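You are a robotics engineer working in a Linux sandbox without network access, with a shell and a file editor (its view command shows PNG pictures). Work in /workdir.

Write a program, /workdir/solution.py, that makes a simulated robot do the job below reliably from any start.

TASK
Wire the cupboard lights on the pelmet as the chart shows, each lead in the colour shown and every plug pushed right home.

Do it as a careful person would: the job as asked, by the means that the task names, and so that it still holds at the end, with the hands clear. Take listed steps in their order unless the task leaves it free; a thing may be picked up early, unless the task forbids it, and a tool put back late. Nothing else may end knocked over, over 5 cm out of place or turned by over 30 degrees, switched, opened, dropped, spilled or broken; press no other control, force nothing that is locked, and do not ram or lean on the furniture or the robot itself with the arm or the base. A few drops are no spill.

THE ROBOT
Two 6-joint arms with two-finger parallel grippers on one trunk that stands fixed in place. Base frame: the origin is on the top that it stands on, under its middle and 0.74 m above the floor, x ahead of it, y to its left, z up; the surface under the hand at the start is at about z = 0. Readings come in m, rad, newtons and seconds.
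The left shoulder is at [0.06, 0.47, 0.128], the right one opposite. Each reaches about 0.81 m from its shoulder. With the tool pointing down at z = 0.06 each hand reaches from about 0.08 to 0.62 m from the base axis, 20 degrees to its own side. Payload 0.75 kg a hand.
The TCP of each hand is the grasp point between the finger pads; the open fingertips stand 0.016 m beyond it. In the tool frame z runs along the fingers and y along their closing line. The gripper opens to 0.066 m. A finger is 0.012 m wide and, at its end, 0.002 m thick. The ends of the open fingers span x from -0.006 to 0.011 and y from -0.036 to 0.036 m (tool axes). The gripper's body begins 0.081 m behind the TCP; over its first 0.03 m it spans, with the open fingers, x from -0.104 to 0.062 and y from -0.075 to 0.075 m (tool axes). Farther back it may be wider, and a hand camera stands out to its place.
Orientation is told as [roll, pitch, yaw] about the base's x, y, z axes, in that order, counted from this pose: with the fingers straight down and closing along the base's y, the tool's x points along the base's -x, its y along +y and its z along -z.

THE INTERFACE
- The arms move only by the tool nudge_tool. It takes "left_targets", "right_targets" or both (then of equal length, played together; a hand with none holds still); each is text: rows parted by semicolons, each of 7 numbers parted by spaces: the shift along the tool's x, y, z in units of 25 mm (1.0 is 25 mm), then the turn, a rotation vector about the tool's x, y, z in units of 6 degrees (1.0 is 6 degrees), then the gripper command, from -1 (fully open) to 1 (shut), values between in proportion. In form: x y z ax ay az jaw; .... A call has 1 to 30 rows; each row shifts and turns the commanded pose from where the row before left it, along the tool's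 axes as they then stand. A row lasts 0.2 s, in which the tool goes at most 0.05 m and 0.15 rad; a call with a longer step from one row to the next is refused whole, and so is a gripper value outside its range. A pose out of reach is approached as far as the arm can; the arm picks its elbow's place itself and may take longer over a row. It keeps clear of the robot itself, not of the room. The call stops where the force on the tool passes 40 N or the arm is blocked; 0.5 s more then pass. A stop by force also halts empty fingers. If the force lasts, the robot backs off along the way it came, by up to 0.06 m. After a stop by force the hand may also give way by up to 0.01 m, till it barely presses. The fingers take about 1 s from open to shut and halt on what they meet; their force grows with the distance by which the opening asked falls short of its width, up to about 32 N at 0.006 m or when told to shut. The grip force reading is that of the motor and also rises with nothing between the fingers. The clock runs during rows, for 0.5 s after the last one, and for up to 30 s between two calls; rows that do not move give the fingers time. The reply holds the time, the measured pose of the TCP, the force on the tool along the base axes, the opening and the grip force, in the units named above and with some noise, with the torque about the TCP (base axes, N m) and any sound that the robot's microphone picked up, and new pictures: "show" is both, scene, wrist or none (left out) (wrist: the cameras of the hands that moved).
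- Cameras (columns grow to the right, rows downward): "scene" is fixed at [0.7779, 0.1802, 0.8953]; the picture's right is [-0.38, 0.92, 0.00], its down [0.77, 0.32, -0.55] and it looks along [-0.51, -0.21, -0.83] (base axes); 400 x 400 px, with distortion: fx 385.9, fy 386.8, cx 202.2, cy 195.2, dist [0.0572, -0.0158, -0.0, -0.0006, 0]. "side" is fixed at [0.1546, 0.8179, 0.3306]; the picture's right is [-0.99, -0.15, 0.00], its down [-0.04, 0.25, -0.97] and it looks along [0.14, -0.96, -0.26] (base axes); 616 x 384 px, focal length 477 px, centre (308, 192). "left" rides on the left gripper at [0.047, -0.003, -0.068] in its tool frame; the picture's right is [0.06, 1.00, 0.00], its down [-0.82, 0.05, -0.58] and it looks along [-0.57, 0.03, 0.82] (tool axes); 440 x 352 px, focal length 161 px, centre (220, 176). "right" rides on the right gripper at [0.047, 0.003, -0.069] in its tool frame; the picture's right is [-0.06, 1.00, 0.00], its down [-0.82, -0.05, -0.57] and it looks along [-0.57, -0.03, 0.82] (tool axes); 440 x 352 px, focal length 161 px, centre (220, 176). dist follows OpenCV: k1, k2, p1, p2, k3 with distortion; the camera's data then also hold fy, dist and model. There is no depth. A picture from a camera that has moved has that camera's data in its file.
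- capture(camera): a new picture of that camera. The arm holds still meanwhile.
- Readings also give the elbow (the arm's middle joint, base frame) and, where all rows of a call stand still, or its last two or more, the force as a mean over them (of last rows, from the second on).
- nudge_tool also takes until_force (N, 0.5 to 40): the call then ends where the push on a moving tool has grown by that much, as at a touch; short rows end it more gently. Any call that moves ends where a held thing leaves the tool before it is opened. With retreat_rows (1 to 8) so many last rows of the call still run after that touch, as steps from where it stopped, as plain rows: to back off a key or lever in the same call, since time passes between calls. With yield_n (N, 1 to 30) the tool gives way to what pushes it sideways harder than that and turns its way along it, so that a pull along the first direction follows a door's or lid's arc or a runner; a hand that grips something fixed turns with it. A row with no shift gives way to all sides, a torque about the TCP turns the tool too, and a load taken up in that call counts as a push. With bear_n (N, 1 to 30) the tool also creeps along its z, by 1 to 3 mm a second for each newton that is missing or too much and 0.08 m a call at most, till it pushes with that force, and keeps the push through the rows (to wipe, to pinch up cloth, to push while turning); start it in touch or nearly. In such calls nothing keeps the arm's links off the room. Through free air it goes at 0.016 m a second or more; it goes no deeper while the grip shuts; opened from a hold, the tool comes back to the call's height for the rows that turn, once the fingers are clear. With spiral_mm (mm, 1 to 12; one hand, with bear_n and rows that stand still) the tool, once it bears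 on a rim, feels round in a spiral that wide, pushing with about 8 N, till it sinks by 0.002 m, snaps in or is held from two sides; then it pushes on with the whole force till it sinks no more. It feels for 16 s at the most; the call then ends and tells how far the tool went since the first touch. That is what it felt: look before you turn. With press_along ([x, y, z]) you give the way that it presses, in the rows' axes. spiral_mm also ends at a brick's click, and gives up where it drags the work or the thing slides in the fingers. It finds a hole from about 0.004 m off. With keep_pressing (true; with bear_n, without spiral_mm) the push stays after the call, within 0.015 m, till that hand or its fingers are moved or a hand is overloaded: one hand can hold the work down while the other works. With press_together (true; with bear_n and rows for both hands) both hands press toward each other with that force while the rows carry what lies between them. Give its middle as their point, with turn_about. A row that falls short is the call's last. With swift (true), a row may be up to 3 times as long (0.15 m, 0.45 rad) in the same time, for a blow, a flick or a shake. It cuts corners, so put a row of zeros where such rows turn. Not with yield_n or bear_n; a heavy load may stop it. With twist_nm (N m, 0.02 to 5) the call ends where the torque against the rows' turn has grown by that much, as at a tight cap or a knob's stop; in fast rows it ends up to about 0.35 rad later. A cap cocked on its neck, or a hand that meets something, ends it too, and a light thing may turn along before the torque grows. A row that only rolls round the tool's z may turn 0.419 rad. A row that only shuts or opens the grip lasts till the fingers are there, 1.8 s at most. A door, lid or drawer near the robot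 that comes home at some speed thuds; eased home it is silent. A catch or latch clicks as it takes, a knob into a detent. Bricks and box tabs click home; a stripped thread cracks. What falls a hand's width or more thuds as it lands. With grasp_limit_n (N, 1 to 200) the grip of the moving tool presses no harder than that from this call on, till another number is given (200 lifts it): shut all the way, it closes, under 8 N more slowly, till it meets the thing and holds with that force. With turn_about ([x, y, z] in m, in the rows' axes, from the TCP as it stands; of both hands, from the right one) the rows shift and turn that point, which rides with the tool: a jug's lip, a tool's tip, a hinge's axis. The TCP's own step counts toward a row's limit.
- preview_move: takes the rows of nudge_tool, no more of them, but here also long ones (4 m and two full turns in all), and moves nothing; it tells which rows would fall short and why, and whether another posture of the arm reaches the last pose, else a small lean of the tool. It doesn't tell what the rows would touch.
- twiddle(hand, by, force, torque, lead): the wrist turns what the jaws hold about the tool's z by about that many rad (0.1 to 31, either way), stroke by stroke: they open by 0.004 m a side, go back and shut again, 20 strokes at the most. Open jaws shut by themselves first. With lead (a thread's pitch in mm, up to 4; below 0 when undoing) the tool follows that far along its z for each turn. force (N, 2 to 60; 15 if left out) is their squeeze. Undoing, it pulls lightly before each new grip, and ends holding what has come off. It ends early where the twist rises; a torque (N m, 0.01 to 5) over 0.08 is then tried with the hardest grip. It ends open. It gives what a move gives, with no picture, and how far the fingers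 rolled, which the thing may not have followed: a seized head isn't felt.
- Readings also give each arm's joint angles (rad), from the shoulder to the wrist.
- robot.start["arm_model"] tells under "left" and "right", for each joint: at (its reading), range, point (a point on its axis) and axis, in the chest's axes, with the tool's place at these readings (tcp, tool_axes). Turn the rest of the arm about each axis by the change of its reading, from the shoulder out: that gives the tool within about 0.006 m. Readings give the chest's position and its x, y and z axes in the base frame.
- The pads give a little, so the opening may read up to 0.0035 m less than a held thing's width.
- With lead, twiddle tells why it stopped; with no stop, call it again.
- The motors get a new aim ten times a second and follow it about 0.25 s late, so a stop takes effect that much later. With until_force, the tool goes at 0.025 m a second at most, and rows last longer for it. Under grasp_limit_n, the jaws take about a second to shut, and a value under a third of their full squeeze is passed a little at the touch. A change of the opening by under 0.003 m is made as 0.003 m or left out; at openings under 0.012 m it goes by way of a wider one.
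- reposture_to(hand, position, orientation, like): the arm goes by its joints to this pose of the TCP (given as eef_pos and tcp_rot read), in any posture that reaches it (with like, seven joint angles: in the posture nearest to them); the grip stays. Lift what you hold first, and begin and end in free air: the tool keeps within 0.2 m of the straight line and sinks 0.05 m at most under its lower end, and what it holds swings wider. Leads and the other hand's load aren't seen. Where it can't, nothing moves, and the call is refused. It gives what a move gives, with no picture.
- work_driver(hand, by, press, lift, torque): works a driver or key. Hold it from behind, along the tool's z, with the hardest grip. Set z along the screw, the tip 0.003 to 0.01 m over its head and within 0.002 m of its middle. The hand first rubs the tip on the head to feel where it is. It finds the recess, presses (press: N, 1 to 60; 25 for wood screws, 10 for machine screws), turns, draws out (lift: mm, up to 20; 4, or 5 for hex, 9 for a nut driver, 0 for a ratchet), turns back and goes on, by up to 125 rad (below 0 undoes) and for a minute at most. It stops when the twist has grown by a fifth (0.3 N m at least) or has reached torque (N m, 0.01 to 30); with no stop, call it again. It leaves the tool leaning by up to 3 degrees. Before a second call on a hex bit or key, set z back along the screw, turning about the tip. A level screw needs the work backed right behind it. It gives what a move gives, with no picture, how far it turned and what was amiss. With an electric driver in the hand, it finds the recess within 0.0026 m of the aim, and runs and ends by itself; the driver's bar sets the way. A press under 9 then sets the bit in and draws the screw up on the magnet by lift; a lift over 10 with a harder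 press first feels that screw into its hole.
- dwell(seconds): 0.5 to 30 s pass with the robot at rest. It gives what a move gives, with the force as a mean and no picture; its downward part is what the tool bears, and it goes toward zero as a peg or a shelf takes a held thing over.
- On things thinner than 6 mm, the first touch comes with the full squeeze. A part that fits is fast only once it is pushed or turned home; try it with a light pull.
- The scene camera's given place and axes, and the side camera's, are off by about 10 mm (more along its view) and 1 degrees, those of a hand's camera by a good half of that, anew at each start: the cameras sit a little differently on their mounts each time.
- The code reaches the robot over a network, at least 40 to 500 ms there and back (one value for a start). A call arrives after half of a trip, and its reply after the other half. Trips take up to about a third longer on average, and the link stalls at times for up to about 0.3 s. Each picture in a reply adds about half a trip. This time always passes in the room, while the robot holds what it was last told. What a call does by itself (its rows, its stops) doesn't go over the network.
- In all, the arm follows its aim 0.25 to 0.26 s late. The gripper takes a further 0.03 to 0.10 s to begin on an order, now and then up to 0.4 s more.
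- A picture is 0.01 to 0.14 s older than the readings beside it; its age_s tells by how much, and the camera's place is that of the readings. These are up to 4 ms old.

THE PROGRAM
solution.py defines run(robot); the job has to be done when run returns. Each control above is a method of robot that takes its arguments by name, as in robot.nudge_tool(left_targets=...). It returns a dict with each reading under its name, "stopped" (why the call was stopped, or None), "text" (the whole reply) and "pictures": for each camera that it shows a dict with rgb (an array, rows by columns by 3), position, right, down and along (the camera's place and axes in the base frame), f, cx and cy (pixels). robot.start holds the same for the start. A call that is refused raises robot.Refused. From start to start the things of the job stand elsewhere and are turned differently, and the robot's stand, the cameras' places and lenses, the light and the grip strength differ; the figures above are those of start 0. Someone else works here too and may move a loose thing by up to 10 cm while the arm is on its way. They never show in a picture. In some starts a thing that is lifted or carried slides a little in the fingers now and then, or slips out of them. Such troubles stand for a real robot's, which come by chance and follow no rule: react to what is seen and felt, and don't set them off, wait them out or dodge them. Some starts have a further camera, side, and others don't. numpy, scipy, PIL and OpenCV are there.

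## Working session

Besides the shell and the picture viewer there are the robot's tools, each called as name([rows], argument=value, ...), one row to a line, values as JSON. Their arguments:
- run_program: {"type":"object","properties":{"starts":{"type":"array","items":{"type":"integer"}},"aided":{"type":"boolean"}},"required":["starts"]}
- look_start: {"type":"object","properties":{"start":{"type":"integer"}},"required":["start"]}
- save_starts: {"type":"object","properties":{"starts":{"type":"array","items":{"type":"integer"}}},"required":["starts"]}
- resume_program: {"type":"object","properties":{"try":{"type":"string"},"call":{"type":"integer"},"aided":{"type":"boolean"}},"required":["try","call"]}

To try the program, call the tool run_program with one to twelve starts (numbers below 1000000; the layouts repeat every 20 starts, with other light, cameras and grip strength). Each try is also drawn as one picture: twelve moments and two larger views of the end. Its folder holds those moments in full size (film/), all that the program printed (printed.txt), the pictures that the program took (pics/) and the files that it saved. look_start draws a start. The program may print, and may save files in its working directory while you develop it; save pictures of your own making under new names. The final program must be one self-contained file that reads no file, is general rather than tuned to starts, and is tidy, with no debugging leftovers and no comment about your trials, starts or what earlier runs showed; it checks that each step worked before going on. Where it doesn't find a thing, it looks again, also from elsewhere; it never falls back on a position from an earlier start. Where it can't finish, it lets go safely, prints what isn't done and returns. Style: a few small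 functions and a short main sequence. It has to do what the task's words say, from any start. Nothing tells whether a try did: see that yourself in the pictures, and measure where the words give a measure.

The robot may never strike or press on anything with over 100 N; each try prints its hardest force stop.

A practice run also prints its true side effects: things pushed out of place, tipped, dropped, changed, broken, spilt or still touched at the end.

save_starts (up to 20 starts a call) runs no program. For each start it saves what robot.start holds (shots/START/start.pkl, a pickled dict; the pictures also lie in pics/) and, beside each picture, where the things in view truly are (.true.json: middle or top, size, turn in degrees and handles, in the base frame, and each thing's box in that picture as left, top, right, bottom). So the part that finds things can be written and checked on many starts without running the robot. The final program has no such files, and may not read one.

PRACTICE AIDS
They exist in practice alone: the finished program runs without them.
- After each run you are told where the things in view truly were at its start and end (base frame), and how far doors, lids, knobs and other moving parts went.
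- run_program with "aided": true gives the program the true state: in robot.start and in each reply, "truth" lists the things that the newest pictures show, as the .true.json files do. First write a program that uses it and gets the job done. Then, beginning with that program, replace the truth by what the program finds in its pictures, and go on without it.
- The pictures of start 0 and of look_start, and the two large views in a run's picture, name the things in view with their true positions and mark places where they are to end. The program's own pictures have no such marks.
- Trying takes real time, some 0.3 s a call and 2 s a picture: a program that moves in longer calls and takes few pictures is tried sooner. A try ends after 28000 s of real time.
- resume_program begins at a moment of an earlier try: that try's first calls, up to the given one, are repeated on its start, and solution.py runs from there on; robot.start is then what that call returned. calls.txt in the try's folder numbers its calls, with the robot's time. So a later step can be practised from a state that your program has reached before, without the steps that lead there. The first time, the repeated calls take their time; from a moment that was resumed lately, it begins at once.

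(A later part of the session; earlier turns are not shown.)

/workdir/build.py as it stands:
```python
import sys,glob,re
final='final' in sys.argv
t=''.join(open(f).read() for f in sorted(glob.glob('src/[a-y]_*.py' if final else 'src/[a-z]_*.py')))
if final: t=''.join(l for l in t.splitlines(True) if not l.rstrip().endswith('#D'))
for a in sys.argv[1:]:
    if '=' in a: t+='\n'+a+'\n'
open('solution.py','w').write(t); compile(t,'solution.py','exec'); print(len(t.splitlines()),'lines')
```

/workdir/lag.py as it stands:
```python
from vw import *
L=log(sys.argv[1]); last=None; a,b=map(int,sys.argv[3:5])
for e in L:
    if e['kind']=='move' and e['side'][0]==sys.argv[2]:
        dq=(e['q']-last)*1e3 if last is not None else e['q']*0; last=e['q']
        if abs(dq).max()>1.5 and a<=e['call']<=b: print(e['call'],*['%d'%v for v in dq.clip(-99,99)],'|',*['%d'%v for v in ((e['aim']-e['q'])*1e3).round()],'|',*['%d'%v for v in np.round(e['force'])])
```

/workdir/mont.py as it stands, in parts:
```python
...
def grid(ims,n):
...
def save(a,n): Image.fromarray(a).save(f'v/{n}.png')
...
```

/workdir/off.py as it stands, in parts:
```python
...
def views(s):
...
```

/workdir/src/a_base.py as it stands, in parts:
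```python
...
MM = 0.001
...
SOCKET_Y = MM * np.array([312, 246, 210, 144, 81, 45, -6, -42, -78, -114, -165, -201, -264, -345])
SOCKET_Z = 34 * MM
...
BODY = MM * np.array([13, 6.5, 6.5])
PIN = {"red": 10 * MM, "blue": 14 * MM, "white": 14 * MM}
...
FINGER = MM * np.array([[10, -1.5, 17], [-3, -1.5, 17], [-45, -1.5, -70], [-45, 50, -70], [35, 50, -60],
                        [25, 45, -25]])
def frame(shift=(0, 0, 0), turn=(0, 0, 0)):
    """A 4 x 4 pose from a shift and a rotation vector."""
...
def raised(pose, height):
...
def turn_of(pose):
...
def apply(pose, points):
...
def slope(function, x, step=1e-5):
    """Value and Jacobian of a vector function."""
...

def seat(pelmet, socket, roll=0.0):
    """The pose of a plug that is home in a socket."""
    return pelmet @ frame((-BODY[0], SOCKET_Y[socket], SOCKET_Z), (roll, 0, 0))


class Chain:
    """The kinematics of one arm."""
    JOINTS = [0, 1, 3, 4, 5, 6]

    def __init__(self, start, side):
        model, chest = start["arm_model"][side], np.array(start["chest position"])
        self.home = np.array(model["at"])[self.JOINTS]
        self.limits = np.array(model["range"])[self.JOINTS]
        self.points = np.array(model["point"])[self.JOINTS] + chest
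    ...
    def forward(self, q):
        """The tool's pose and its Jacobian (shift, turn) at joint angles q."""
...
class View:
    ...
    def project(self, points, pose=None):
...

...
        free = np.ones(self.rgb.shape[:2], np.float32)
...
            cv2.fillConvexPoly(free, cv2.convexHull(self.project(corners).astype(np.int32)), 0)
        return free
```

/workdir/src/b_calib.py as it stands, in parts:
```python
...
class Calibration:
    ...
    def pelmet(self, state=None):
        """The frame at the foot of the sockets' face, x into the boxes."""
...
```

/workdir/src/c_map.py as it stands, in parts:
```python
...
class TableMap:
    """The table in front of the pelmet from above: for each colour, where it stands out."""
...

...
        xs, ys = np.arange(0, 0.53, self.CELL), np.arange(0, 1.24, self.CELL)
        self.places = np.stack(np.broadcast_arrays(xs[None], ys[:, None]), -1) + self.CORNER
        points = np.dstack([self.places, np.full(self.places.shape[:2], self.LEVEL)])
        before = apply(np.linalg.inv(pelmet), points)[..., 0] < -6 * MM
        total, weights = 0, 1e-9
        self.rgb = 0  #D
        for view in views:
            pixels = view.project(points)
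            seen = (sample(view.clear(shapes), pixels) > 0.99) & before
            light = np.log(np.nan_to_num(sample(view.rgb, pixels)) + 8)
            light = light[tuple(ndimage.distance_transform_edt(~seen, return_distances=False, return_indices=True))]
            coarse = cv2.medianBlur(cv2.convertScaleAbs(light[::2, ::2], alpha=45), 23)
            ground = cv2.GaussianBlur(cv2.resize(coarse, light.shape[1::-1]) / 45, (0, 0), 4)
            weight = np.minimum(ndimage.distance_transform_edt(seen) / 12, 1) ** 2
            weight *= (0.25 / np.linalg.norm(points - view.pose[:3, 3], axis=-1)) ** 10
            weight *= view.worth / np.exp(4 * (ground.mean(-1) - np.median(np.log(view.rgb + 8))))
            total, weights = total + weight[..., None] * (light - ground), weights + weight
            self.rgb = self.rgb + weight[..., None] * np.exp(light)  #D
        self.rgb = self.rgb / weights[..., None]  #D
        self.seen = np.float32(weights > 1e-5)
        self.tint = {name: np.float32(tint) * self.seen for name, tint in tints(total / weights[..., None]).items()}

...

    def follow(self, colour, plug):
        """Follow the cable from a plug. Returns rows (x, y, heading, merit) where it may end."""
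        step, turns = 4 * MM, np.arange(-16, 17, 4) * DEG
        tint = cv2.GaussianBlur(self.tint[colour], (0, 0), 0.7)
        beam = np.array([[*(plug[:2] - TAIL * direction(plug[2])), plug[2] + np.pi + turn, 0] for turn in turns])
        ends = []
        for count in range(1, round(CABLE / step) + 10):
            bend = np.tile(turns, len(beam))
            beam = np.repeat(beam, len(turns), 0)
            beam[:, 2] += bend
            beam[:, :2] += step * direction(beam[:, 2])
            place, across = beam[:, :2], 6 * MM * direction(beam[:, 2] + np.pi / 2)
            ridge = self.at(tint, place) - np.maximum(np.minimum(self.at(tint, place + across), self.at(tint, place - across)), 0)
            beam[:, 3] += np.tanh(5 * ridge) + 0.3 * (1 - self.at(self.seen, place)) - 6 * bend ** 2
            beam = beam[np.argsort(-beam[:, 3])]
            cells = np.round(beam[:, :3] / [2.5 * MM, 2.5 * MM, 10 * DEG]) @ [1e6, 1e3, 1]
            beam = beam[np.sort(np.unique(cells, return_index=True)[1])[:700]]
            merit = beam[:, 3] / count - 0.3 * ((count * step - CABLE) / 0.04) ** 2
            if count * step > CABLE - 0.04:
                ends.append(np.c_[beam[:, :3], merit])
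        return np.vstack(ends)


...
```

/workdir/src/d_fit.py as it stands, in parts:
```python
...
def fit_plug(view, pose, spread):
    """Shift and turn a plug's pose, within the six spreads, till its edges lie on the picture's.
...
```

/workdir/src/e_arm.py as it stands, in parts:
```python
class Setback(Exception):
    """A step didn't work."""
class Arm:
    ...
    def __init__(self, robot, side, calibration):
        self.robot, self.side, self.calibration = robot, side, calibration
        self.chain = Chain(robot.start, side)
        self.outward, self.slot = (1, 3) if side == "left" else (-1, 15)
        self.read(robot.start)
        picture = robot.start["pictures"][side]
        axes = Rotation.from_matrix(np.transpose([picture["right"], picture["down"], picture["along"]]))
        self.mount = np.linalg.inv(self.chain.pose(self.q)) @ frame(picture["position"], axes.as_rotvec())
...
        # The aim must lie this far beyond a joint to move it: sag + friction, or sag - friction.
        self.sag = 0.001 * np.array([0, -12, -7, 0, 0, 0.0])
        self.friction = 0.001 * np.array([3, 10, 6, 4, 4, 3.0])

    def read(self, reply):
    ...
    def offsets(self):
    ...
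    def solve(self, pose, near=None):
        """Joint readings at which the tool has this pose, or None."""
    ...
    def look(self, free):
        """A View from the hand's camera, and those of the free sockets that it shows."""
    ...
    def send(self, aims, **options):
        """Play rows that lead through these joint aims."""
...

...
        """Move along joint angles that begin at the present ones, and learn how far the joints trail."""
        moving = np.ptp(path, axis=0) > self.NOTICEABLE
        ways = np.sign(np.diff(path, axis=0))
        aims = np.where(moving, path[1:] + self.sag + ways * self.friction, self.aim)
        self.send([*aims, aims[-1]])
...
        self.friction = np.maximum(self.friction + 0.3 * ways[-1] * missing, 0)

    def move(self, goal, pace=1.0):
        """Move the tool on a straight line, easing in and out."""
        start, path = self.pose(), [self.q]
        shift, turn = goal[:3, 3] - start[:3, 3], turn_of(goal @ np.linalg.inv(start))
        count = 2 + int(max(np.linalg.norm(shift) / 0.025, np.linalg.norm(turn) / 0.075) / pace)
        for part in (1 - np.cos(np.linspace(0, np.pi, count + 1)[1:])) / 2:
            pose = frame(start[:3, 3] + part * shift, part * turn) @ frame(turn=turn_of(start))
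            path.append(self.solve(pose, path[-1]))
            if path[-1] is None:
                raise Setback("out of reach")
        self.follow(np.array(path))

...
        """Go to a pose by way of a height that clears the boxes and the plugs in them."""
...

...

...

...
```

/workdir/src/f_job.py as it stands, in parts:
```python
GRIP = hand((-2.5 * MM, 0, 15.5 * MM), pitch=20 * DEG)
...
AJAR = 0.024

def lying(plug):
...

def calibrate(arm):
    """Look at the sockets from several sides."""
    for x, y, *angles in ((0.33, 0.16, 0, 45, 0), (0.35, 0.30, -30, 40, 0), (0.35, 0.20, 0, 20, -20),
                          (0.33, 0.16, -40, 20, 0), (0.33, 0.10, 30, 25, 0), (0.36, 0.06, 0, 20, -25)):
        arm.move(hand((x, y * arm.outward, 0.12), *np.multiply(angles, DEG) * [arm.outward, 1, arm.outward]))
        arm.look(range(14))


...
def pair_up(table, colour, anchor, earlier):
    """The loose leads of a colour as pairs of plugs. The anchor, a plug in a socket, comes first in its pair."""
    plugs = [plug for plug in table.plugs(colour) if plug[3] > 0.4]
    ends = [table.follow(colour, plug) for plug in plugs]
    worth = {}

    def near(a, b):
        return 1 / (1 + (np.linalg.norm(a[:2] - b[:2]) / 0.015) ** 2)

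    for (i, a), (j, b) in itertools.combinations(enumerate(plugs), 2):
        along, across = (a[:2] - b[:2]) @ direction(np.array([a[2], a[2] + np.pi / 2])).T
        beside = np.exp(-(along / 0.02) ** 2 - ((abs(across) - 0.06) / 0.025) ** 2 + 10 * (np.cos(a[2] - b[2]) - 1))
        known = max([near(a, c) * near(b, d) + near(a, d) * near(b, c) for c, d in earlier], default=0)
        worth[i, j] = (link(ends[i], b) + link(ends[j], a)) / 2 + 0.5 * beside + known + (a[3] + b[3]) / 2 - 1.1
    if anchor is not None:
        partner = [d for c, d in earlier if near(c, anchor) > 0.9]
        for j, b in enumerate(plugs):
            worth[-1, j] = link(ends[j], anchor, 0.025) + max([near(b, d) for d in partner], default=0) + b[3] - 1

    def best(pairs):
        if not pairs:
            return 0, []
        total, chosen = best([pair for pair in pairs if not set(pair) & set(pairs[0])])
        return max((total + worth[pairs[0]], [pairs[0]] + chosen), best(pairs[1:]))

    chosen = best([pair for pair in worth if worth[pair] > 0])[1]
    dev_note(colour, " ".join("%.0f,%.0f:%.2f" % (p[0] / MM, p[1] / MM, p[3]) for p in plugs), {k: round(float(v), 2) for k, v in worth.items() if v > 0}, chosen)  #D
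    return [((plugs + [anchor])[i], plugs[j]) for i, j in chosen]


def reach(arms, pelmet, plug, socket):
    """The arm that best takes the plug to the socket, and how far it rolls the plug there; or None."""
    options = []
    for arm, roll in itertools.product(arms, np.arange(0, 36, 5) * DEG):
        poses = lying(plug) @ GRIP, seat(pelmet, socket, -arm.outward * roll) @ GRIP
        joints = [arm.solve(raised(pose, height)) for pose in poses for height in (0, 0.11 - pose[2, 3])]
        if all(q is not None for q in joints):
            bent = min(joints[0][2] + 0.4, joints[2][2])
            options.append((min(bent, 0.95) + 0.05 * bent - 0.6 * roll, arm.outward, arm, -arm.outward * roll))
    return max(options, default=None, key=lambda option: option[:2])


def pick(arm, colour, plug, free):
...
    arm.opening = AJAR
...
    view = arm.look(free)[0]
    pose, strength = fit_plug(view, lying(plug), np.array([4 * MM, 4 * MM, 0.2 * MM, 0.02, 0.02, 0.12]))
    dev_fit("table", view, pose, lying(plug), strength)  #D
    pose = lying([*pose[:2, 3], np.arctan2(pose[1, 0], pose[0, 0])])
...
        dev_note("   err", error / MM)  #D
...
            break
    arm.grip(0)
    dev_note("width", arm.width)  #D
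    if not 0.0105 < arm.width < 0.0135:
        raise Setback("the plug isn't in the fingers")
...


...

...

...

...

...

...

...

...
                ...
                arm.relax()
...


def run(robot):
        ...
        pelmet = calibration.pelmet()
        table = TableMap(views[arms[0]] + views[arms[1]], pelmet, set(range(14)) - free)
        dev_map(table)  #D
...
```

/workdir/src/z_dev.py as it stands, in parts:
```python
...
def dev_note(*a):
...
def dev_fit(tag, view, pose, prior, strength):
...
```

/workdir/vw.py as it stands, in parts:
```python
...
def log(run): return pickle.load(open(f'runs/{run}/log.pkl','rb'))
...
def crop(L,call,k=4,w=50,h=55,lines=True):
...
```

```bash
cd /workdir && python - <<'EOF'
e=open('src/e_arm.py').read()
e=e.replace('''        self.aim, self.opening = self.q, 0.066
''','''        self.aim, self.opening, self.held = self.q, 0.066, None
''')
e=e.replace("np.array([0, 2.5, -4.5, 0, 0, 0])","np.array([0, -12, -7, 0, 0, 0.0])").replace("np.array([3, 7, 6, 3, 3, 3.0])","np.array([3, 10, 6, 4, 4, 3.0])")
e=e[:e.index("    def follow(")]+'''    def follow(self, path, learn=True):
        """Move along joint angles that begin at the present ones, and learn how far the joints trail."""
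        moving = np.ptp(path, axis=0) > self.NOTICEABLE
        ways = np.sign(np.diff(path, axis=0))
        aims = np.where(moving, path[1:] + self.sag + ways * self.friction, self.aim)
        self.send([*aims, aims[-1]])
        missing = np.clip(path[-1] - self.q, -0.006, 0.006) * moving * learn
        self.sag += 0.5 * missing
        self.friction = np.maximum(self.friction + 0.3 * ways[-1] * missing, 0)

    def move(self, goal, pace=1.0):
        """Move the tool on a straight line, easing in and out."""
        start, path = self.pose(), [self.q]
        shift, turn = goal[:3, 3] - start[:3, 3], turn_of(goal @ np.linalg.inv(start))
        count = 2 + int(max(np.linalg.norm(shift) / 0.025, np.linalg.norm(turn) / 0.075) / pace)
        for part in (1 - np.cos(np.linspace(0, np.pi, count + 1)[1:])) / 2:
            pose = frame(start[:3, 3] + part * shift, part * turn) @ frame(turn=turn_of(start))
            path.append(self.solve(pose, path[-1]))
            if path[-1] is None:
                raise Setback("out of reach")
        self.follow(np.array(path))

    def travel(self, goal, height=0.10):
        """Go to a pose by way of a height that clears the boxes and the plugs in them."""
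        if self.pose()[2, 3] < height - 0.01:
            self.move(raised(self.pose(), height - self.pose()[2, 3]))
        if goal[2, 3] < height - 0.01:
            self.move(raised(goal, height - goal[2, 3]))
        self.move(goal, 1.0 if goal[2, 3] >= height - 0.01 else 0.5)

    def lever(self, point):
        """How a point of the tool moves with the joints."""
        return slope(lambda q: apply(self.chain.pose(q + self.offsets()), point), self.q)[1]

    def creep(self, point, place, learn=True):
        """Bring a point of the tool slowly to a place near by, with the three big joints alone."""
        shift = place - apply(self.pose(), point)
        step = np.r_[np.linalg.solve(self.lever(point)[:, :3], shift), 0, 0, 0]
        self.follow(np.linspace(self.q, self.q + step, 3 + int(np.linalg.norm(shift) / (2 * MM))), learn)
        return apply(self.pose(), point) - place

    def grip(self, opening):
        self.opening = opening
        self.send([self.aim] * 2)

    def relax(self):
        """Take the push off the joints."""
        self.send(list(np.linspace(self.aim, self.q + self.sag, 4)[1:]))

    def press(self, point, way, travel, force, wiggle):
        """Push a point of the tool along a way, so that the force is left after that much travel."""
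        lever = self.lever(point)
        step = np.linalg.solve(self.chain.forward(self.q)[1], np.r_[way, 0, 0, 0])
        aim = self.q + travel * step + self.sag + np.tanh(2 * step) * self.friction
        aim += np.clip(lever.T @ way * force / self.STIFFNESS, -0.1, 0.1)
        up = lever[2] * wiggle / self.STIFFNESS
        self.send([*np.linspace(self.aim, aim, 4)[1:], aim + up, aim - up, aim])
'''
open('src/e_arm.py','w').write(e)
f=open('src/f_job.py').read()
a,b=f.index("def pick("),f.index("def run(")
f=f[:a]+'''def pick(arm, colour, plug, free):
    """Take a plug from the table."""
    arm.opening = AJAR
    arm.travel(raised(lying(plug) @ GRIP, 0.04))
    view = arm.look(free)[0]
    pose, strength = fit_plug(view, lying(plug), np.array([4 * MM, 4 * MM, 0.2 * MM, 0.02, 0.02, 0.12]))
    dev_fit("table", view, pose, lying(plug), strength)  #D
    pose = lying([*pose[:2, 3], np.arctan2(pose[1, 0], pose[0, 0])])
    arm.move(raised(pose @ GRIP, 0.013), 0.4)
    for height in (0.005, 0, 0):
        error = arm.creep(PADS, apply(raised(pose @ GRIP, height), PADS))
        dev_note("   err", error / MM)  #D
        if height == 0 and np.all(abs(error) < (1.5 * MM, 1.5 * MM, 1 * MM)):
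            break
    arm.grip(0)
    dev_note("width", arm.width)  #D
    if not 0.0105 < arm.width < 0.0135:
        raise Setback("the plug isn't in the fingers")
    arm.held = frame(apply(np.linalg.inv(arm.pose()), pose[:3, 3]) * [1, 0, 1], turn_of(np.linalg.inv(GRIP)))


class Insertion:
    """Putting the plug that an arm holds into a socket."""

    def __init__(self, arm, colour, socket, roll, free):
        self.arm, self.pin, self.socket, self.roll, self.free = arm, PIN[colour], socket, roll, free

    def mouth(self):
        return seat(self.arm.calibration.pelmet(), self.socket) @ frame((BODY[0], 0, 0))

    def tip(self):
        return apply(self.arm.held, (BODY[0] + self.pin, 0, 0))

    def offset(self):
        """The pin's tip from the socket's mouth: inward, to the left and up."""
        return apply(np.linalg.inv(self.mouth()) @ self.arm.pose(), self.tip())

    def goal(self, depth):
        plug = frame((depth - self.pin - BODY[0], 0, 0), (self.roll, 0, 0))
        return self.mouth() @ plug @ np.linalg.inv(self.arm.held)

    def sight(self):
        """Find the socket and the plug in one picture."""
        arm = self.arm
        view, found = arm.look(self.free)
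        pose, strength = fit_plug(view, arm.pose() @ arm.held, np.array([2 * MM, 1 * MM, 0.7 * MM, 0.02, 0.07, 0.03]))
        dev_fit("hand", view, pose, arm.pose() @ arm.held, strength)  #D
        arm.held = np.linalg.inv(arm.pose()) @ pose

    def shorten(self, excess):
        """The pin ends that much short of where it was thought: move the plug along the line of sight."""
        sight = self.tip() - self.arm.mount[:3, 3]
        self.arm.held = frame(-excess * sight / (sight @ self.arm.held[:3, 0])) @ self.arm.held

    def enter(self, lift):
        """Creep up to the socket and on. Tells whether the pin went in."""
        for depth in (-5, -2, 5):
            error = self.arm.creep(self.tip(), apply(self.mouth(), np.array([depth, 0, lift]) * MM), depth < 0)
            dev_note("   err", error / MM)  #D
        dev_note("entry", lift, self.offset() / MM)  #D
        return self.offset()[0] > 3.3 * MM

    def push(self):
        """Push harder and harder. Tells whether the plug snapped home."""
        for force in (5, 11, 17, 23, 29):
            travel = np.clip(self.pin - self.offset()[0], 2 * MM, 7 * MM)
            self.arm.press(self.tip(), self.mouth()[:3, 0], travel, force, 3)
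            dev_note("press", force, self.offset() / MM, "snap" in self.arm.text)  #D
            if "snap" in self.arm.text:
                return True
        return False

    def run(self):
        arm = self.arm
        arm.travel(self.goal(-0.022))
        self.sight()
        arm.move(self.goal(-0.010), 0.2)
        for lift in (0, 0, -1, 1, -2, 2):
            self.sight()
            if self.enter(lift):
                home = self.push()
                arm.relax()
                dev_note("relaxed", self.offset() / MM - [self.pin / MM, 0, 0])  #D
                if home:
                    arm.grip(AJAR)
                    arm.move(arm.pose() @ frame((0, 0, -0.04)), 0.6)
                    return
            else:
                self.sight()  #D
                self.shorten(np.clip(self.offset()[0], -3 * MM, 3 * MM))
            arm.move(self.goal(-0.014), 0.2)
            arm.move(self.goal(-0.009), 0.2)
        raise Setback("the plug doesn't go in")


'''+f[b:]
f=f.replace('''            held = pick(arm, colour, plug, free)
            if insert(arm, colour, held, socket, roll, free):
                free.remove(socket)
''','''            pick(arm, colour, plug, free)
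            Insertion(arm, colour, socket, roll, free).run()
            free.remove(socket)
''')
f=f.replace("AJAR = 0.024","PADS = (0, 0, 0.012)\nAJAR = 0.024")
f=f.replace("for d in partner], default=0) + b[3] - 0.5","for d in partner], default=0) + b[3] - 1")
f=f.replace("TableMap(views[arms[0]] + views[arms[1]], pelmet)","TableMap(views[arms[0]] + views[arms[1]], pelmet, set(range(14)) - free)")
f=f[:f.index("def park(")]+f[f.index("def calibrate("):]
open('src/f_job.py','w').write(f)
a=open('src/a_base.py').read()
a=a[:a.index("    def past_fingers")]+'''    def clear(self, shapes):
        """An image that is 1 where the fingers and these convex shapes leave the view free."""
        fingers = [apply(self.hand, (FINGER + [0, self.opening / 2, 0]) * [1, side, 1]) for side in (1, -1)]
        free = np.ones(self.rgb.shape[:2], np.float32)
        for corners in fingers + shapes:
            cv2.fillConvexPoly(free, cv2.convexHull(self.project(corners).astype(np.int32)), 0)
        return free
'''
a=a.replace('''class Chain:''','''def seat(pelmet, socket, roll=0.0):
    """The pose of a plug that is home in a socket."""
    return pelmet @ frame((-BODY[0], SOCKET_Y[socket], SOCKET_Z), (roll, 0, 0))


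class Chain:''')
open('src/a_base.py','w').write(a)
f=open('src/f_job.py').read()
f=f[:f.index("def seat(")]+f[f.index("def reach("):]
open('src/f_job.py','w').write(f)
c=open('src/c_map.py').read()
c=c.replace("def __init__(self, views, pelmet):\n        self.views, self.pelmet = views, pelmet\n","def __init__(self, views, pelmet, plugged):\n        corners = (BODY + 2 * MM) * list(itertools.product((-1, 1), repeat=3))\n        shapes = [apply(seat(pelmet, socket), corners) for socket in plugged]\n")
c=c.replace("view.past_fingers()","view.clear(shapes)")
open('src/c_map.py','w').write(c)
EOF
python build.py DEV_STEPS=14
```

```text
810 lines
```

run_program(starts=[0,5,10,13])

```text
start 0: the program ran to its end; ended at 1547 s after 741 calls; force stops 0; side effects: none; picture: runs/017_start0/film.png
truly, at the start (base frame, m): red lead middle [0.195, 0.293, 0.003]; red plug middle [0.311, 0.334, 0.007], turned -80.0 degrees; red plug middle [0.309, 0.275, 0.007], turned -82.0 degrees; blue lead middle [0.262, 0.228, 0.003]; blue plug middle [0.384, 0.231, 0.007], turned -101.0 degrees; blue plug middle [0.371, 0.177, 0.007], turned -101.0 degrees; red lead middle [0.264, 0.062, 0.003]; red plug middle [0.365, 0.125, 0.007], turned -71.0 degrees; red plug middle [0.383, 0.072, 0.007], turned -71.0 degrees; white lead middle [0.234, -0.048, 0.003]; white plug middle [0.349, -0.009, 0.007], turned -85.0 degrees; white plug middle [0.354, -0.065, 0.007], turned -85.0 degrees; white lead middle [0.277, -0.177, 0.004]; white plug middle [0.394, -0.156, 0.007], turned -92.0 degrees; white plug middle [0.394, -0.211, 0.007], turned -98.0 degrees; blue lead middle [0.243, -0.233, 0.003]
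truly, at the end (base frame, m): red lead middle [0.263, 0.19, 0.003]; red plug middle [0.312, 0.331, 0.007], turned -37.0 degrees; red plug middle [0.377, 0.203, 0.007], turned -48.0 degrees; blue lead middle [0.349, 0.09, 0.017]; blue plug middle [0.454, 0.033, 0.034], turned -90.0 degrees; blue plug middle [0.453, 0.096, 0.034], turned -89.0 degrees; red lead middle [0.349, 0.048, 0.013]; red plug middle [0.451, 0.162, 0.033], turned -89.0 degrees; red plug middle [0.452, -0.054, 0.034], turned -91.0 degrees; white lead middle [0.234, -0.048, 0.003]; white plug middle [0.349, -0.009, 0.007], turned -85.0 degrees; white plug middle [0.354, -0.065, 0.007], turned -85.0 degrees; white lead middle [0.338, -0.164, 0.015]; white plug middle [0.454, -0.126, 0.034], turned -90.0 degrees; white plug middle [0.454, -0.213, 0.034], turned -91.0 degrees; blue lead middle [0.243, -0.233, 0.003]
free {0, 1, 5, 7, 11, 12}
calls 741 robot s 1546 real s 3264

start 5: the program ran to its end; ended at 1390 s after 837 calls; force stops 0; side effects: none; picture: runs/017_start5/film.png
truly, at the start (base frame, m): red lead middle [0.13, 0.319, 0.003]; red plug middle [0.241, 0.361, 0.007], turned -83.0 degrees; red plug middle [0.248, 0.306, 0.007], turned -83.0 degrees; blue lead middle [0.131, 0.233, 0.003]; blue plug middle [0.25, 0.255, 0.007], turned -93.0 degrees; blue plug middle [0.247, 0.199, 0.007], turned -93.0 degrees; red lead middle [0.122, 0.136, 0.003]; red plug middle [0.241, 0.136, 0.007], turned -103.0 degrees; red plug middle [0.228, 0.082, 0.007], turned -103.0 degrees; white lead middle [0.19, 0.009, 0.003]; white plug middle [0.31, 0.029, 0.007], turned -94.0 degrees; white plug middle [0.306, -0.027, 0.007], turned -94.0 degrees; white lead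 middle [0.172, -0.079, 0.003]; white plug middle [0.292, -0.068, 0.007], turned -98.0 degrees; white plug middle [0.284, -0.124, 0.007], turned -98.0 degrees; blue lead middle [0.052, -0.162, 0.003]
truly, at the end (base frame, m): red lead middle [0.13, 0.319, 0.003]; red plug middle [0.241, 0.361, 0.007], turned -83.0 degrees; red plug middle [0.248, 0.306, 0.007], turned -83.0 degrees; blue lead middle [0.131, 0.233, 0.003]; blue plug middle [0.25, 0.255, 0.007], turned -93.0 degrees; blue plug middle [0.247, 0.199, 0.007], turned -93.0 degrees; red lead middle [0.122, 0.136, 0.003]; red plug middle [0.241, 0.136, 0.007], turned -103.0 degrees; red plug middle [0.228, 0.082, 0.007], turned -103.0 degrees; white lead middle [0.238, 0.006, 0.016]; white plug middle [0.354, 0.047, 0.034], turned -90.0 degrees; white plug middle [0.354, -0.04, 0.034], turned -90.0 degrees; white lead middle [0.237, -0.12, 0.02]; white plug middle [0.354, -0.076, 0.034], turned -90.0 degrees; white plug middle [0.354, -0.163, 0.034], turned -90.0 degrees; blue lead middle [0.052, -0.162, 0.003]
free {0, 1, 2, 3, 4, 6, 9, 11, 12, 13}
calls 837 robot s 1390 real s 2975

start 10: the program ran to its end; ended at 1052 s after 584 calls; force stops 0; side effects: none; picture: runs/017_start10/film.png
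truly, at the start (base frame, m): red lead middle [0.28, 0.411, 0.003]; red plug middle [0.399, 0.408, 0.007], turned -105.0 degrees; red plug middle [0.384, 0.354, 0.007], turned -105.0 degrees; blue lead middle [0.234, 0.249, 0.003]; blue plug middle [0.338, 0.311, 0.007], turned -73.0 degrees; blue plug middle [0.355, 0.258, 0.007], turned -73.0 degrees; red lead middle [0.289, 0.168, 0.003]; red plug middle [0.408, 0.178, 0.007], turned -99.0 degrees; red plug middle [0.4, 0.123, 0.007], turned -99.0 degrees; white lead middle [0.292, 0.057, 0.004]; white plug middle [0.413, 0.067, 0.007], turned -98.0 degrees; white plug middle [0.405, 0.012, 0.007], turned -98.0 degrees; white lead middle [0.278, -0.011, 0.003]; white plug middle [0.389, -0.06, 0.007], turned -127.0 degrees; white plug middle [0.356, -0.105, 0.007], turned -127.0 degrees; blue lead middle [0.296, -0.246, 0.003]
truly, at the end (base frame, m): red lead middle [0.337, 0.337, 0.016]; red plug middle [0.452, 0.364, 0.034], turned -90.0 degrees; red plug middle [0.451, 0.298, 0.034], turned -90.0 degrees; blue lead middle [0.296, 0.186, 0.01]; blue plug middle [0.338, 0.311, 0.007], turned -73.0 degrees; blue plug middle [0.454, 0.133, 0.034], turned -89.0 degrees; red lead middle [0.348, 0.152, 0.017]; red plug middle [0.451, 0.262, 0.034], turned -89.0 degrees; red plug middle [0.451, 0.046, 0.034], turned -89.0 degrees; white lead middle [0.338, 0.057, 0.015]; white plug middle [0.453, 0.097, 0.034], turned -90.0 degrees; white plug middle [0.454, 0.01, 0.034], turned -90.0 degrees; white lead middle [0.337, -0.064, 0.016]; white plug middle [0.454, -0.026, 0.034], turned -90.0 degrees; white plug middle [0.453, -0.113, 0.034], turned -91.0 degrees; blue lead middle [0.339, -0.197, 0.017]
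free {3, 9, 13}
calls 584 robot s 1051 real s 2078

start 13: the program ran to its end; ended at 462 s after 273 calls; force stops 2, the hardest at 40 N; side effects: none; picture: runs/017_start13/film.png
truly, at the start (base frame, m): red lead middle [0.26, 0.395, 0.003]; red plug middle [0.373, 0.356, 0.007], turned -123.0 degrees; red plug middle [0.342, 0.309, 0.007], turned -122.0 degrees; blue lead middle [0.299, 0.265, 0.003]; blue plug middle [0.417, 0.296, 0.007], turned -86.0 degrees; blue plug middle [0.417, 0.24, 0.007], turned -89.0 degrees; red lead middle [0.305, 0.137, 0.003]; red plug middle [0.418, 0.174, 0.007], turned -86.0 degrees; red plug middle [0.422, 0.118, 0.007], turned -86.0 degrees; white lead middle [0.281, 0.019, 0.003]; white plug middle [0.402, 0.016, 0.007], turned -105.0 degrees; white plug middle [0.388, -0.038, 0.007], turned -105.0 degrees; white lead middle [0.222, -0.075, 0.003]; white plug middle [0.343, -0.082, 0.007], turned -107.0 degrees; white plug middle [0.327, -0.136, 0.007], turned -107.0 degrees; blue lead middle [0.21, -0.222, 0.003]
truly, at the end (base frame, m): red lead middle [0.26, 0.395, 0.003]; red plug middle [0.373, 0.356, 0.007], turned -123.0 degrees; red plug middle [0.342, 0.309, 0.007], turned -122.0 degrees; blue lead middle [0.367, 0.087, 0.017]; blue plug middle [0.453, 0.146, 0.034], turned -90.0 degrees; blue plug middle [0.431, 0.079, 0.009], turned -97.0 degrees; red lead middle [0.32, 0.07, 0.003]; red plug middle [0.419, 0.172, 0.007], turned -62.0 degrees; red plug middle [0.438, -0.003, 0.007], turned -105.0 degrees; white lead middle [0.281, 0.019, 0.003]; white plug middle [0.402, 0.016, 0.007], turned -105.0 degrees; white plug middle [0.388, -0.038, 0.007], turned -105.0 degrees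; white lead middle [0.222, -0.075, 0.003]; white plug middle [0.343, -0.082, 0.007], turned -107.0 degrees; white plug middle [0.327, -0.136, 0.007], turned -107.0 degrees; blue lead middle [0.21, -0.222, 0.003]
Traceback (most recent call last):
  File "solution.py", line 804, in run
    job(DevRobot(robot))
    ~~~^^^^^^^^^^^^^^^^^
  File "solution.py", line 705, in run
    plug = [b for a, b in leads[colour] if a is anchor][0]
           ~~~~~~~~~~~~~~~~~~~~~~~~~~~~~~~~~~~~~~~~~~~~^^^
IndexError: list index out of range

calls 273 robot s 462 real s 964
```

```bash
cd /workdir && cat > sm.py <<'EOF'
import sys,re,numpy as np
def nums(s): return [float(x) for x in re.findall(r'-?\d+\.?\d*(?:e-?\d+)?',s)]
for run in sys.argv[1:]:
    print('==',run); o=''; call=0
    for l in open(f'runs/{run}/notes.txt'):
        w=l.split()
        if not w: continue
        if w[0]=='STEP':
            n=nums(l); print(o); o=f'{call} {w[1][0]}({n[0]*1e3:.0f},{n[1]*1e3:.0f},{n[2]*57.3:.0f})>{n[4]:.0f}{w[-2][0]}{abs(n[5]):.0f}'; continue
        call=w[0]
        if len(w)<2: continue
        n=nums(' '.join(w[2:]))
        if w[1]=='fit' and w[2]=='table': o+=f' T{n[0]:.1f}'
        elif w[1]=='width': o+='' if 0.0113<n[0]<0.0123 else f' w{n[0]*1e3:.1f}'
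        elif w[1]=='entry': o+=' E%.1f,%.0f,%.0f'%tuple(n[1:4])
        elif w[1]=='press': last=(n[0],n[1]); o=re.sub(r' P\S+$','',o)+' P%d:%.0f%s'%(n[0],n[1],'!' if 'True' in l else '')
        elif w[1]=='relaxed': o+=' R%.1f,%.1f,%.1f'%tuple(n[:3])
        elif w[1]=='SETBACK': o+=f' [{call} '+' '.join(w[2:])[:45]+']'
        elif w[1]=='NOTE': o+=f' <{call} '+' '.join(w[2:])[:60]+'>'
        elif w[1]=='>>' and 'heard' in l and 'snap' not in l: o+=' '+re.search(r'heard: ([a-z ,]*)',l).group(1)
    print(o)
EOF
python sm.py 017_start0 017_start5 017_start10 017_start13
```

```text
== 017_start0

42 w(415,-362,-18)>9r0 T1.3 E2.5,-0,-1 E1.1,0,-1 E-0.2,-1,-2 E2.1,-0,-1 E-2.0,3,-4 E3.2,-0,-1 [96 the plug doesn't go in]
107 w(434,-159,24)>9r0 T1.5 E3.7,-0,-1 P17:15! R1.0,-0.7,-1.2
139 w(399,-411,-42)>13r0 T1.2 E4.7,-1,-1 P17:15! R1.2,-0.5,-0.7
171 w(390,-156,0)>8r0 T1.5 E3.9,-1,-0 P11:14! R0.4,-0.2,-0.3
202 w(389,-211,-6)>10r0 T1.4 E0.8,3,1 E4.1,-1,-1 P11:14! R-0.2,-0.6,-0.4
239 r(380,73,18)>6r0 T1.1 E2.6,-1,0 E1.0,-1,1 E-1.7,4,-3 E2.4,-0,1 E-1.7,3,-4 E1.2,0,1 [294 the plug doesn't go in]
305 r(436,-49,-6)>6r0 T1.3 E3.6,-0,-1 P11:11! R1.2,-0.4,-0.8
336 r(362,125,42)>2l0 T1.1 E4.5,-1,1 P29:8 R-2.3,-0.9,-0.0 E3.7,-1,-0 P29:8 R-1.4,-0.6,-1.0 E3.6,-1,-0 P17:11! R0.9,-0.6,-0.2
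392 b(379,231,-12)>3l0 T1.3 E2.5,-0,-1 E0.9,-1,-1 E-0.1,-3,-4 E2.9,-1,-1 E-1.0,-2,-2 E0.6,-1,-0 [447 the plug doesn't go in]
458 b(430,90,-18)>4l0 T1.3 E2.9,-1,0 E1.4,-1,-1 E0.3,-1,-1 E2.9,-1,-0 E-0.9,-3,-3 E2.0,-2,-0 [513 the plug doesn't go in]
524 b(429,27,-30)>4l0 T1.3 E2.7,-1,-1 E1.0,-1,-1 E3.1,-0,-0 E2.2,-1,0 E-2.4,-4,-3 E1.3,-1,1 [579 the plug doesn't go in]
590 b(426,32,-24)>4l0 T1.3 E2.4,-1,-0 E-0.1,-3,-3 E2.7,-1,-0 E2.6,-1,0 E-1.8,-4,-2 E0.3,-2,2 [645 the plug doesn't go in]
656 b(421,32,-24)>4l0 T1.3 E4.1,-1,-1 P17:15! R1.3,-0.9,-1.2
687 b(394,170,48)>3l0 T1.2 E1.8,-0,0 E1.7,-1,-1 E0.5,-1,-1 E3.7,-1,-0 P23:13! R-1.0,0.1,-0.7
== 017_start5

42 w(310,27,-6)>5l0 T1.4 E2.7,-1,-1 E1.4,-1,-1 E0.8,-1,-1 E1.5,-1,0 E-1.5,-2,-3 E0.8,-0,1 [96 the plug doesn't go in]
107 w(335,34,-12)>5l0 T1.5 E2.7,-1,-1 E1.2,-1,1 E-2.1,-1,-1 E2.3,-0,-0 E-2.5,-3,-4 E1.2,0,0 [161 the plug doesn't go in]
172 w(339,49,-6)>5l0 T1.6 E3.3,-0,-1 P23:14! R0.3,-0.2,-0.7
205 w(309,-30,-6)>7r0 T1.6 E3.5,-1,-2 P23:15! R1.3,-0.8,-1.6
237 w(295,-68,-6)>8r0 T1.5 E2.3,0,-1 E1.0,1,-1 E0.4,0,-1 E0.4,1,0 E-1.1,2,-3 E1.2,0,0 [292 the plug doesn't go in]
303 w(335,-75,-12)>8r0 T1.6 E3.3,-0,-1 E2.8,-0,-1 E-1.8,1,-1 E0.9,0,-1 E0.2,0,-2 E0.8,0,0 [357 the plug doesn't go in]
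368 w(338,-76,-12)>8r0 T1.6 E2.8,-0,-1 E3.1,-0,-1 E-0.6,-0,-1 E0.3,0,-0 E-0.3,0,-2 E0.1,1,1 [422 the plug doesn't go in]
433 w(331,-81,-12)>8r0 T1.5 E1.2,1,0 E2.1,-0,-1 E0.6,0,-1 E1.4,-0,-0 E0.6,0,-2 E-0.6,3,2 [488 the plug doesn't go in]
499 w(336,-75,-12)>8r0 T1.6 E2.9,-0,-1 E-0.6,1,-1 E1.4,0,-1 E0.4,0,-0 E0.0,0,-2 E-0.5,2,1 [554 the plug doesn't go in]
565 w(336,-75,-12)>8r0 T1.6 E2.7,0,-1 E0.4,1,-1 E1.7,0,-2 E0.3,3,1 E0.6,2,-2 E0.6,2,1 [619 the plug doesn't go in]
630 w(333,-81,-12)>8r0 T1.6 E2.0,1,-1 E3.3,-1,-1 P11:14! R0.3,-0.6,-0.9
667 w(285,-122,-6)>10r0 T1.4 E2.9,0,-1 E2.1,-0,-1 E-0.5,-0,-2 E1.6,-0,-1 E-0.5,0,-2 E0.8,1,-1 [721 the plug doesn't go in]
732 w(339,-165,-12)>10r0 T1.6 E1.5,1,-0 E3.5,-0,-1 P29:15! R0.8,-0.7,-1.6
772 w(294,-345,-24)>9r0 T1.3 E2.8,0,-2 E2.7,-1,-1 E-0.5,1,-1 E1.6,-0,-0 E0.2,1,-2 E0.4,1,1 [826 the plug doesn't go in]
== 017_start10

42 w(411,60,-6)>5l0 T1.3 E3.5,-0,-1 P29:14! R0.1,-0.2,-0.5
75 w(410,5,-6)>7l5 T1.3 E3.5,-1,-0 P11:15! R0.9,-0.3,-0.4
106 r(410,176,-6)>2l0 T1.1 E3.7,-0,0 P17:11! R1.1,-0.3,0.3
137 r(403,120,-18)>6l0 T1.1 E3.5,-0,-0 P11:10! R0.6,-0.6,-0.1
168 b(408,-222,30)>12r0 T1.2 E4.4,-1,-2 P11:14! R0.3,-1.0,-1.4
199 b(388,-171,18)>11r0 T1.2 E2.5,-0,-1 E3.3,-0,-0 E-0.6,0,-0 E2.3,-0,-0 E-1.7,1,-1 E1.9,-1,-0 [254 the plug doesn't go in]
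265 b(436,-151,12)>11r0 T1.4 E4.3,-1,-1 P17:16! R1.5,-0.9,-1.2
296 r(403,406,-12)>0l0 T1.2 E3.2,-1,-0 E3.0,-1,1 E-2.2,-1,-5 E2.7,-1,1 E-1.7,-0,-6 E2.0,-1,1 [351 the plug doesn't go in]
362 r(435,365,-18)>0l0 T1.2 E3.8,-0,-0 P17:11! R1.1,-0.2,0.4
393 r(389,348,0)>1l0 T1.1 E3.4,-1,-0 P17:10! R-0.1,-0.5,-0.1
425 w(390,-66,-36)>8r0 T1.5 E2.2,-0,-1 E0.5,0,-1 E-1.0,4,-3 E0.1,2,1 E2.1,1,-2 E-0.3,4,3 [479 the plug doesn't go in]
490 w(435,-27,-12)>8r0 T1.6 E3.8,-0,-1 P11:15! R0.8,-0.2,-0.3
520 w(354,-108,-36)>10r0 T1.4 E3.6,-0,-0 P17:13! R-1.0,-0.3,0.2
552 b(355,256,18)>4l0 T1.2 E4.6,-1,-1 P17:15! R0.8,-0.8,-0.9
== 017_start13

42 r(422,118,6)>6l10 T1.2 E2.4,-1,-0 E2.0,-1,0 E0.1,-4,-1 E0.2,-4,0 E-0.1,-3,-4 E0.8,-2,3 [97 the plug doesn't go in]
108 b(414,294,6)>3l0 T1.3 E3.7,-1,-1 P17:15! R0.9,-0.8,-1.0
140 b(416,238,36)>4l0 T1.3 E3.1,-1,-1 E1.8,-1,0 E0.2,-1,-1 E1.8,-1,-0 E-0.9,-3,-4 E2.0,-1,-0 [195 the plug doesn't go in]
206 b(441,130,-6)>4l0 T1.0 [210 stopped in row 5 (left hand): the force on th]
221 b(439,130,-6)>4l0 T1.1 w0.0 [229 the plug isn't in the fingers]
240 b(435,141,0)>4l0 T1.0 E5.8,1,-1 P23:9 [262 stopped in row 5 (left hand): the force on th]
```

```bash
cd /workdir && awk '$1>=345 && $1<=382' runs/017_start0/notes.txt | grep -v err | cut -c1-110; python lag.py 017_start0 l 350 382 | grep -v xxx | awk '{print}' | head -34; python - <<'EOF'
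from vw import *
ims=[]
for run,cs in (('017_start0',(349,361,373)),('017_start10',None),('017_start5',None)):
    L=log(run); F=[e['call'] for e in L if e['kind']=='fit' and e['tag']=='hand']
    if cs is None: C=[F[1],F[5] if run[-2:]=='10' else F[-3]]+([F[9]] if run[-2:]=='10' else [])
    else: C=[min(F,key=lambda c:abs(c-x)) for x in cs]
    ims+=[crop(L,c,4,36,52) for c in C]
save(grid(ims,4),'a')
EOF
```

```text
348 fit hand 0.99 [1.4 0.7 0.4] [ 0.1  2.1 -1.6] at [0.417 0.163 0.036] 
350 fit hand 0.99 [-0.1 -0.1  0.2] [-0.   0.1 -0.3] at [0.426 0.162 0.034] 
353 entry 0 [ 4.534 -0.96   0.513]
354 press 5 [ 6.673 -0.776  0.33 ] False
355 press 11 [ 7.276 -0.722  0.294] False
356 press 17 [ 7.548 -0.571  0.23 ] False
357 press 23 [ 7.563 -0.612  0.228] False
358 press 29 [ 7.597 -0.607  0.159] False
359 relaxed [-2.275 -0.932 -0.008]
362 fit hand 0.99 [-0.  -0.   0.1] [-0.2  1.7  0.3] at [0.429 0.163 0.034] 
365 entry 0 [ 3.678 -0.646 -0.297]
366 press 5 [ 6.311 -0.738 -0.492] False
367 press 11 [ 7.204 -0.35  -0.522] False
368 press 17 [ 7.513 -0.194 -0.34 ] False
369 press 23 [ 7.731 -0.241 -0.335] False
370 press 29 [ 8.285 -0.185 -0.787] False
371 relaxed [-1.402 -0.55  -0.972]
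374 fit hand 1.02 [-0.3  0.   0.1] [-0.1 -0.1 -0.2] at [0.427 0.163 0.034] 
377 entry -1 [ 3.575 -0.938 -0.231]
378 press 5 [ 6.155 -0.63  -0.181] False
379 press 11 [ 6.989 -0.336 -0.288] False
380    >> None ['heard: snap']
380 press 17 [10.69  -0.368 -0.113] True
381 relaxed [ 0.945 -0.591 -0.156]
351 -7 7 -11 -10 1 11 | -3 -4 -16 -5 -4 4 | -5 5 2
352 0 2 -4 0 -3 3 | -5 0 -20 -5 -1 0 | -4 4 0
353 -9 20 -33 4 15 2 | -7 -6 -8 -9 -16 -2 | -7 4 2
354 -5 10 -20 15 19 -13 | -38 -2 -20 -17 -16 -4 | -16 7 6
355 -5 6 -16 19 18 -16 | -72 -3 -22 -31 -20 4 | -23 5 4
356 -5 2 -8 19 9 -16 | -103 -2 -32 -38 -17 5 | -30 5 6
357 -2 4 -9 10 12 -10 | -106 -5 -35 -38 -26 -2 | -32 9 3
358 0 4 -10 5 13 -7 | -108 -7 -39 -41 -32 -5 | -36 10 4
359 1 1 -1 -3 1 4 | -3 -15 -9 1 -1 -6 | 0 0 1
360 44 -62 99 -77 -87 73 | 5 -29 2 -12 -4 10 | 7 -6 -2
361 -6 6 -14 -8 6 6 | -3 -4 -16 -3 0 3 | -5 5 0
362 0 0 0 1 -2 -1 | -2 -3 -16 -5 2 5 | -5 5 -1
363 -2 8 -18 0 8 -2 | -3 -6 -8 -5 -6 7 | -5 6 -1
364 0 3 -3 0 0 7 | -5 -4 -13 -6 -5 0 | -5 6 2
365 -12 11 -17 7 -3 -9 | -4 -2 -17 -14 -1 10 | -9 7 1
366 -7 10 -21 19 16 -22 | -38 -3 -16 -21 -16 4 | -16 8 7
367 -6 5 -15 21 15 -15 | -71 -5 -18 -33 -21 3 | -20 2 6
368 -5 3 -12 21 13 -18 | -103 -6 -23 -42 -25 8 | -30 7 5
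369 -2 3 -9 11 10 -15 | -105 -8 -29 -40 -27 4 | -30 7 1
370 -2 4 -8 7 9 -14 | -105 -11 -34 -44 -31 4 | -34 10 2
371 0 2 -2 -2 1 1 | -1 -19 -2 -4 -3 0 | 4 -3 -2
372 62 -70 99 -99 -90 99 | 3 -30 10 -12 -15 13 | 6 -7 -2
373 -12 5 -3 5 -12 9 | -2 -2 -16 -3 -5 3 | -5 5 0
374 0 0 0 1 -1 -1 | -1 -2 -16 -4 -3 5 | -5 5 1
375 -3 10 -11 0 0 4 | -4 -2 -17 -5 -3 0 | -5 5 1
376 -6 7 -11 0 0 -7 | -3 -3 -16 -5 -3 8 | -5 6 0
377 -6 11 -23 6 10 -1 | -6 -3 -10 -11 -14 9 | -10 8 2
378 -8 7 -16 19 12 -21 | -37 1 -23 -21 -13 3 | -18 7 5
379 -6 4 -12 21 12 -19 | -71 -2 -24 -34 -18 7 | -23 5 6
380 -9 6 -13 16 2 -22 | -98 -7 -25 -38 -13 12 | -25 3 0
381 0 3 -5 0 7 -5 | -1 -19 1 -7 -10 10 | -5 7 -4
382 0 0 -5 5 1 -3 | -1 -20 7 -12 -11 13 | -5 5 -1
```

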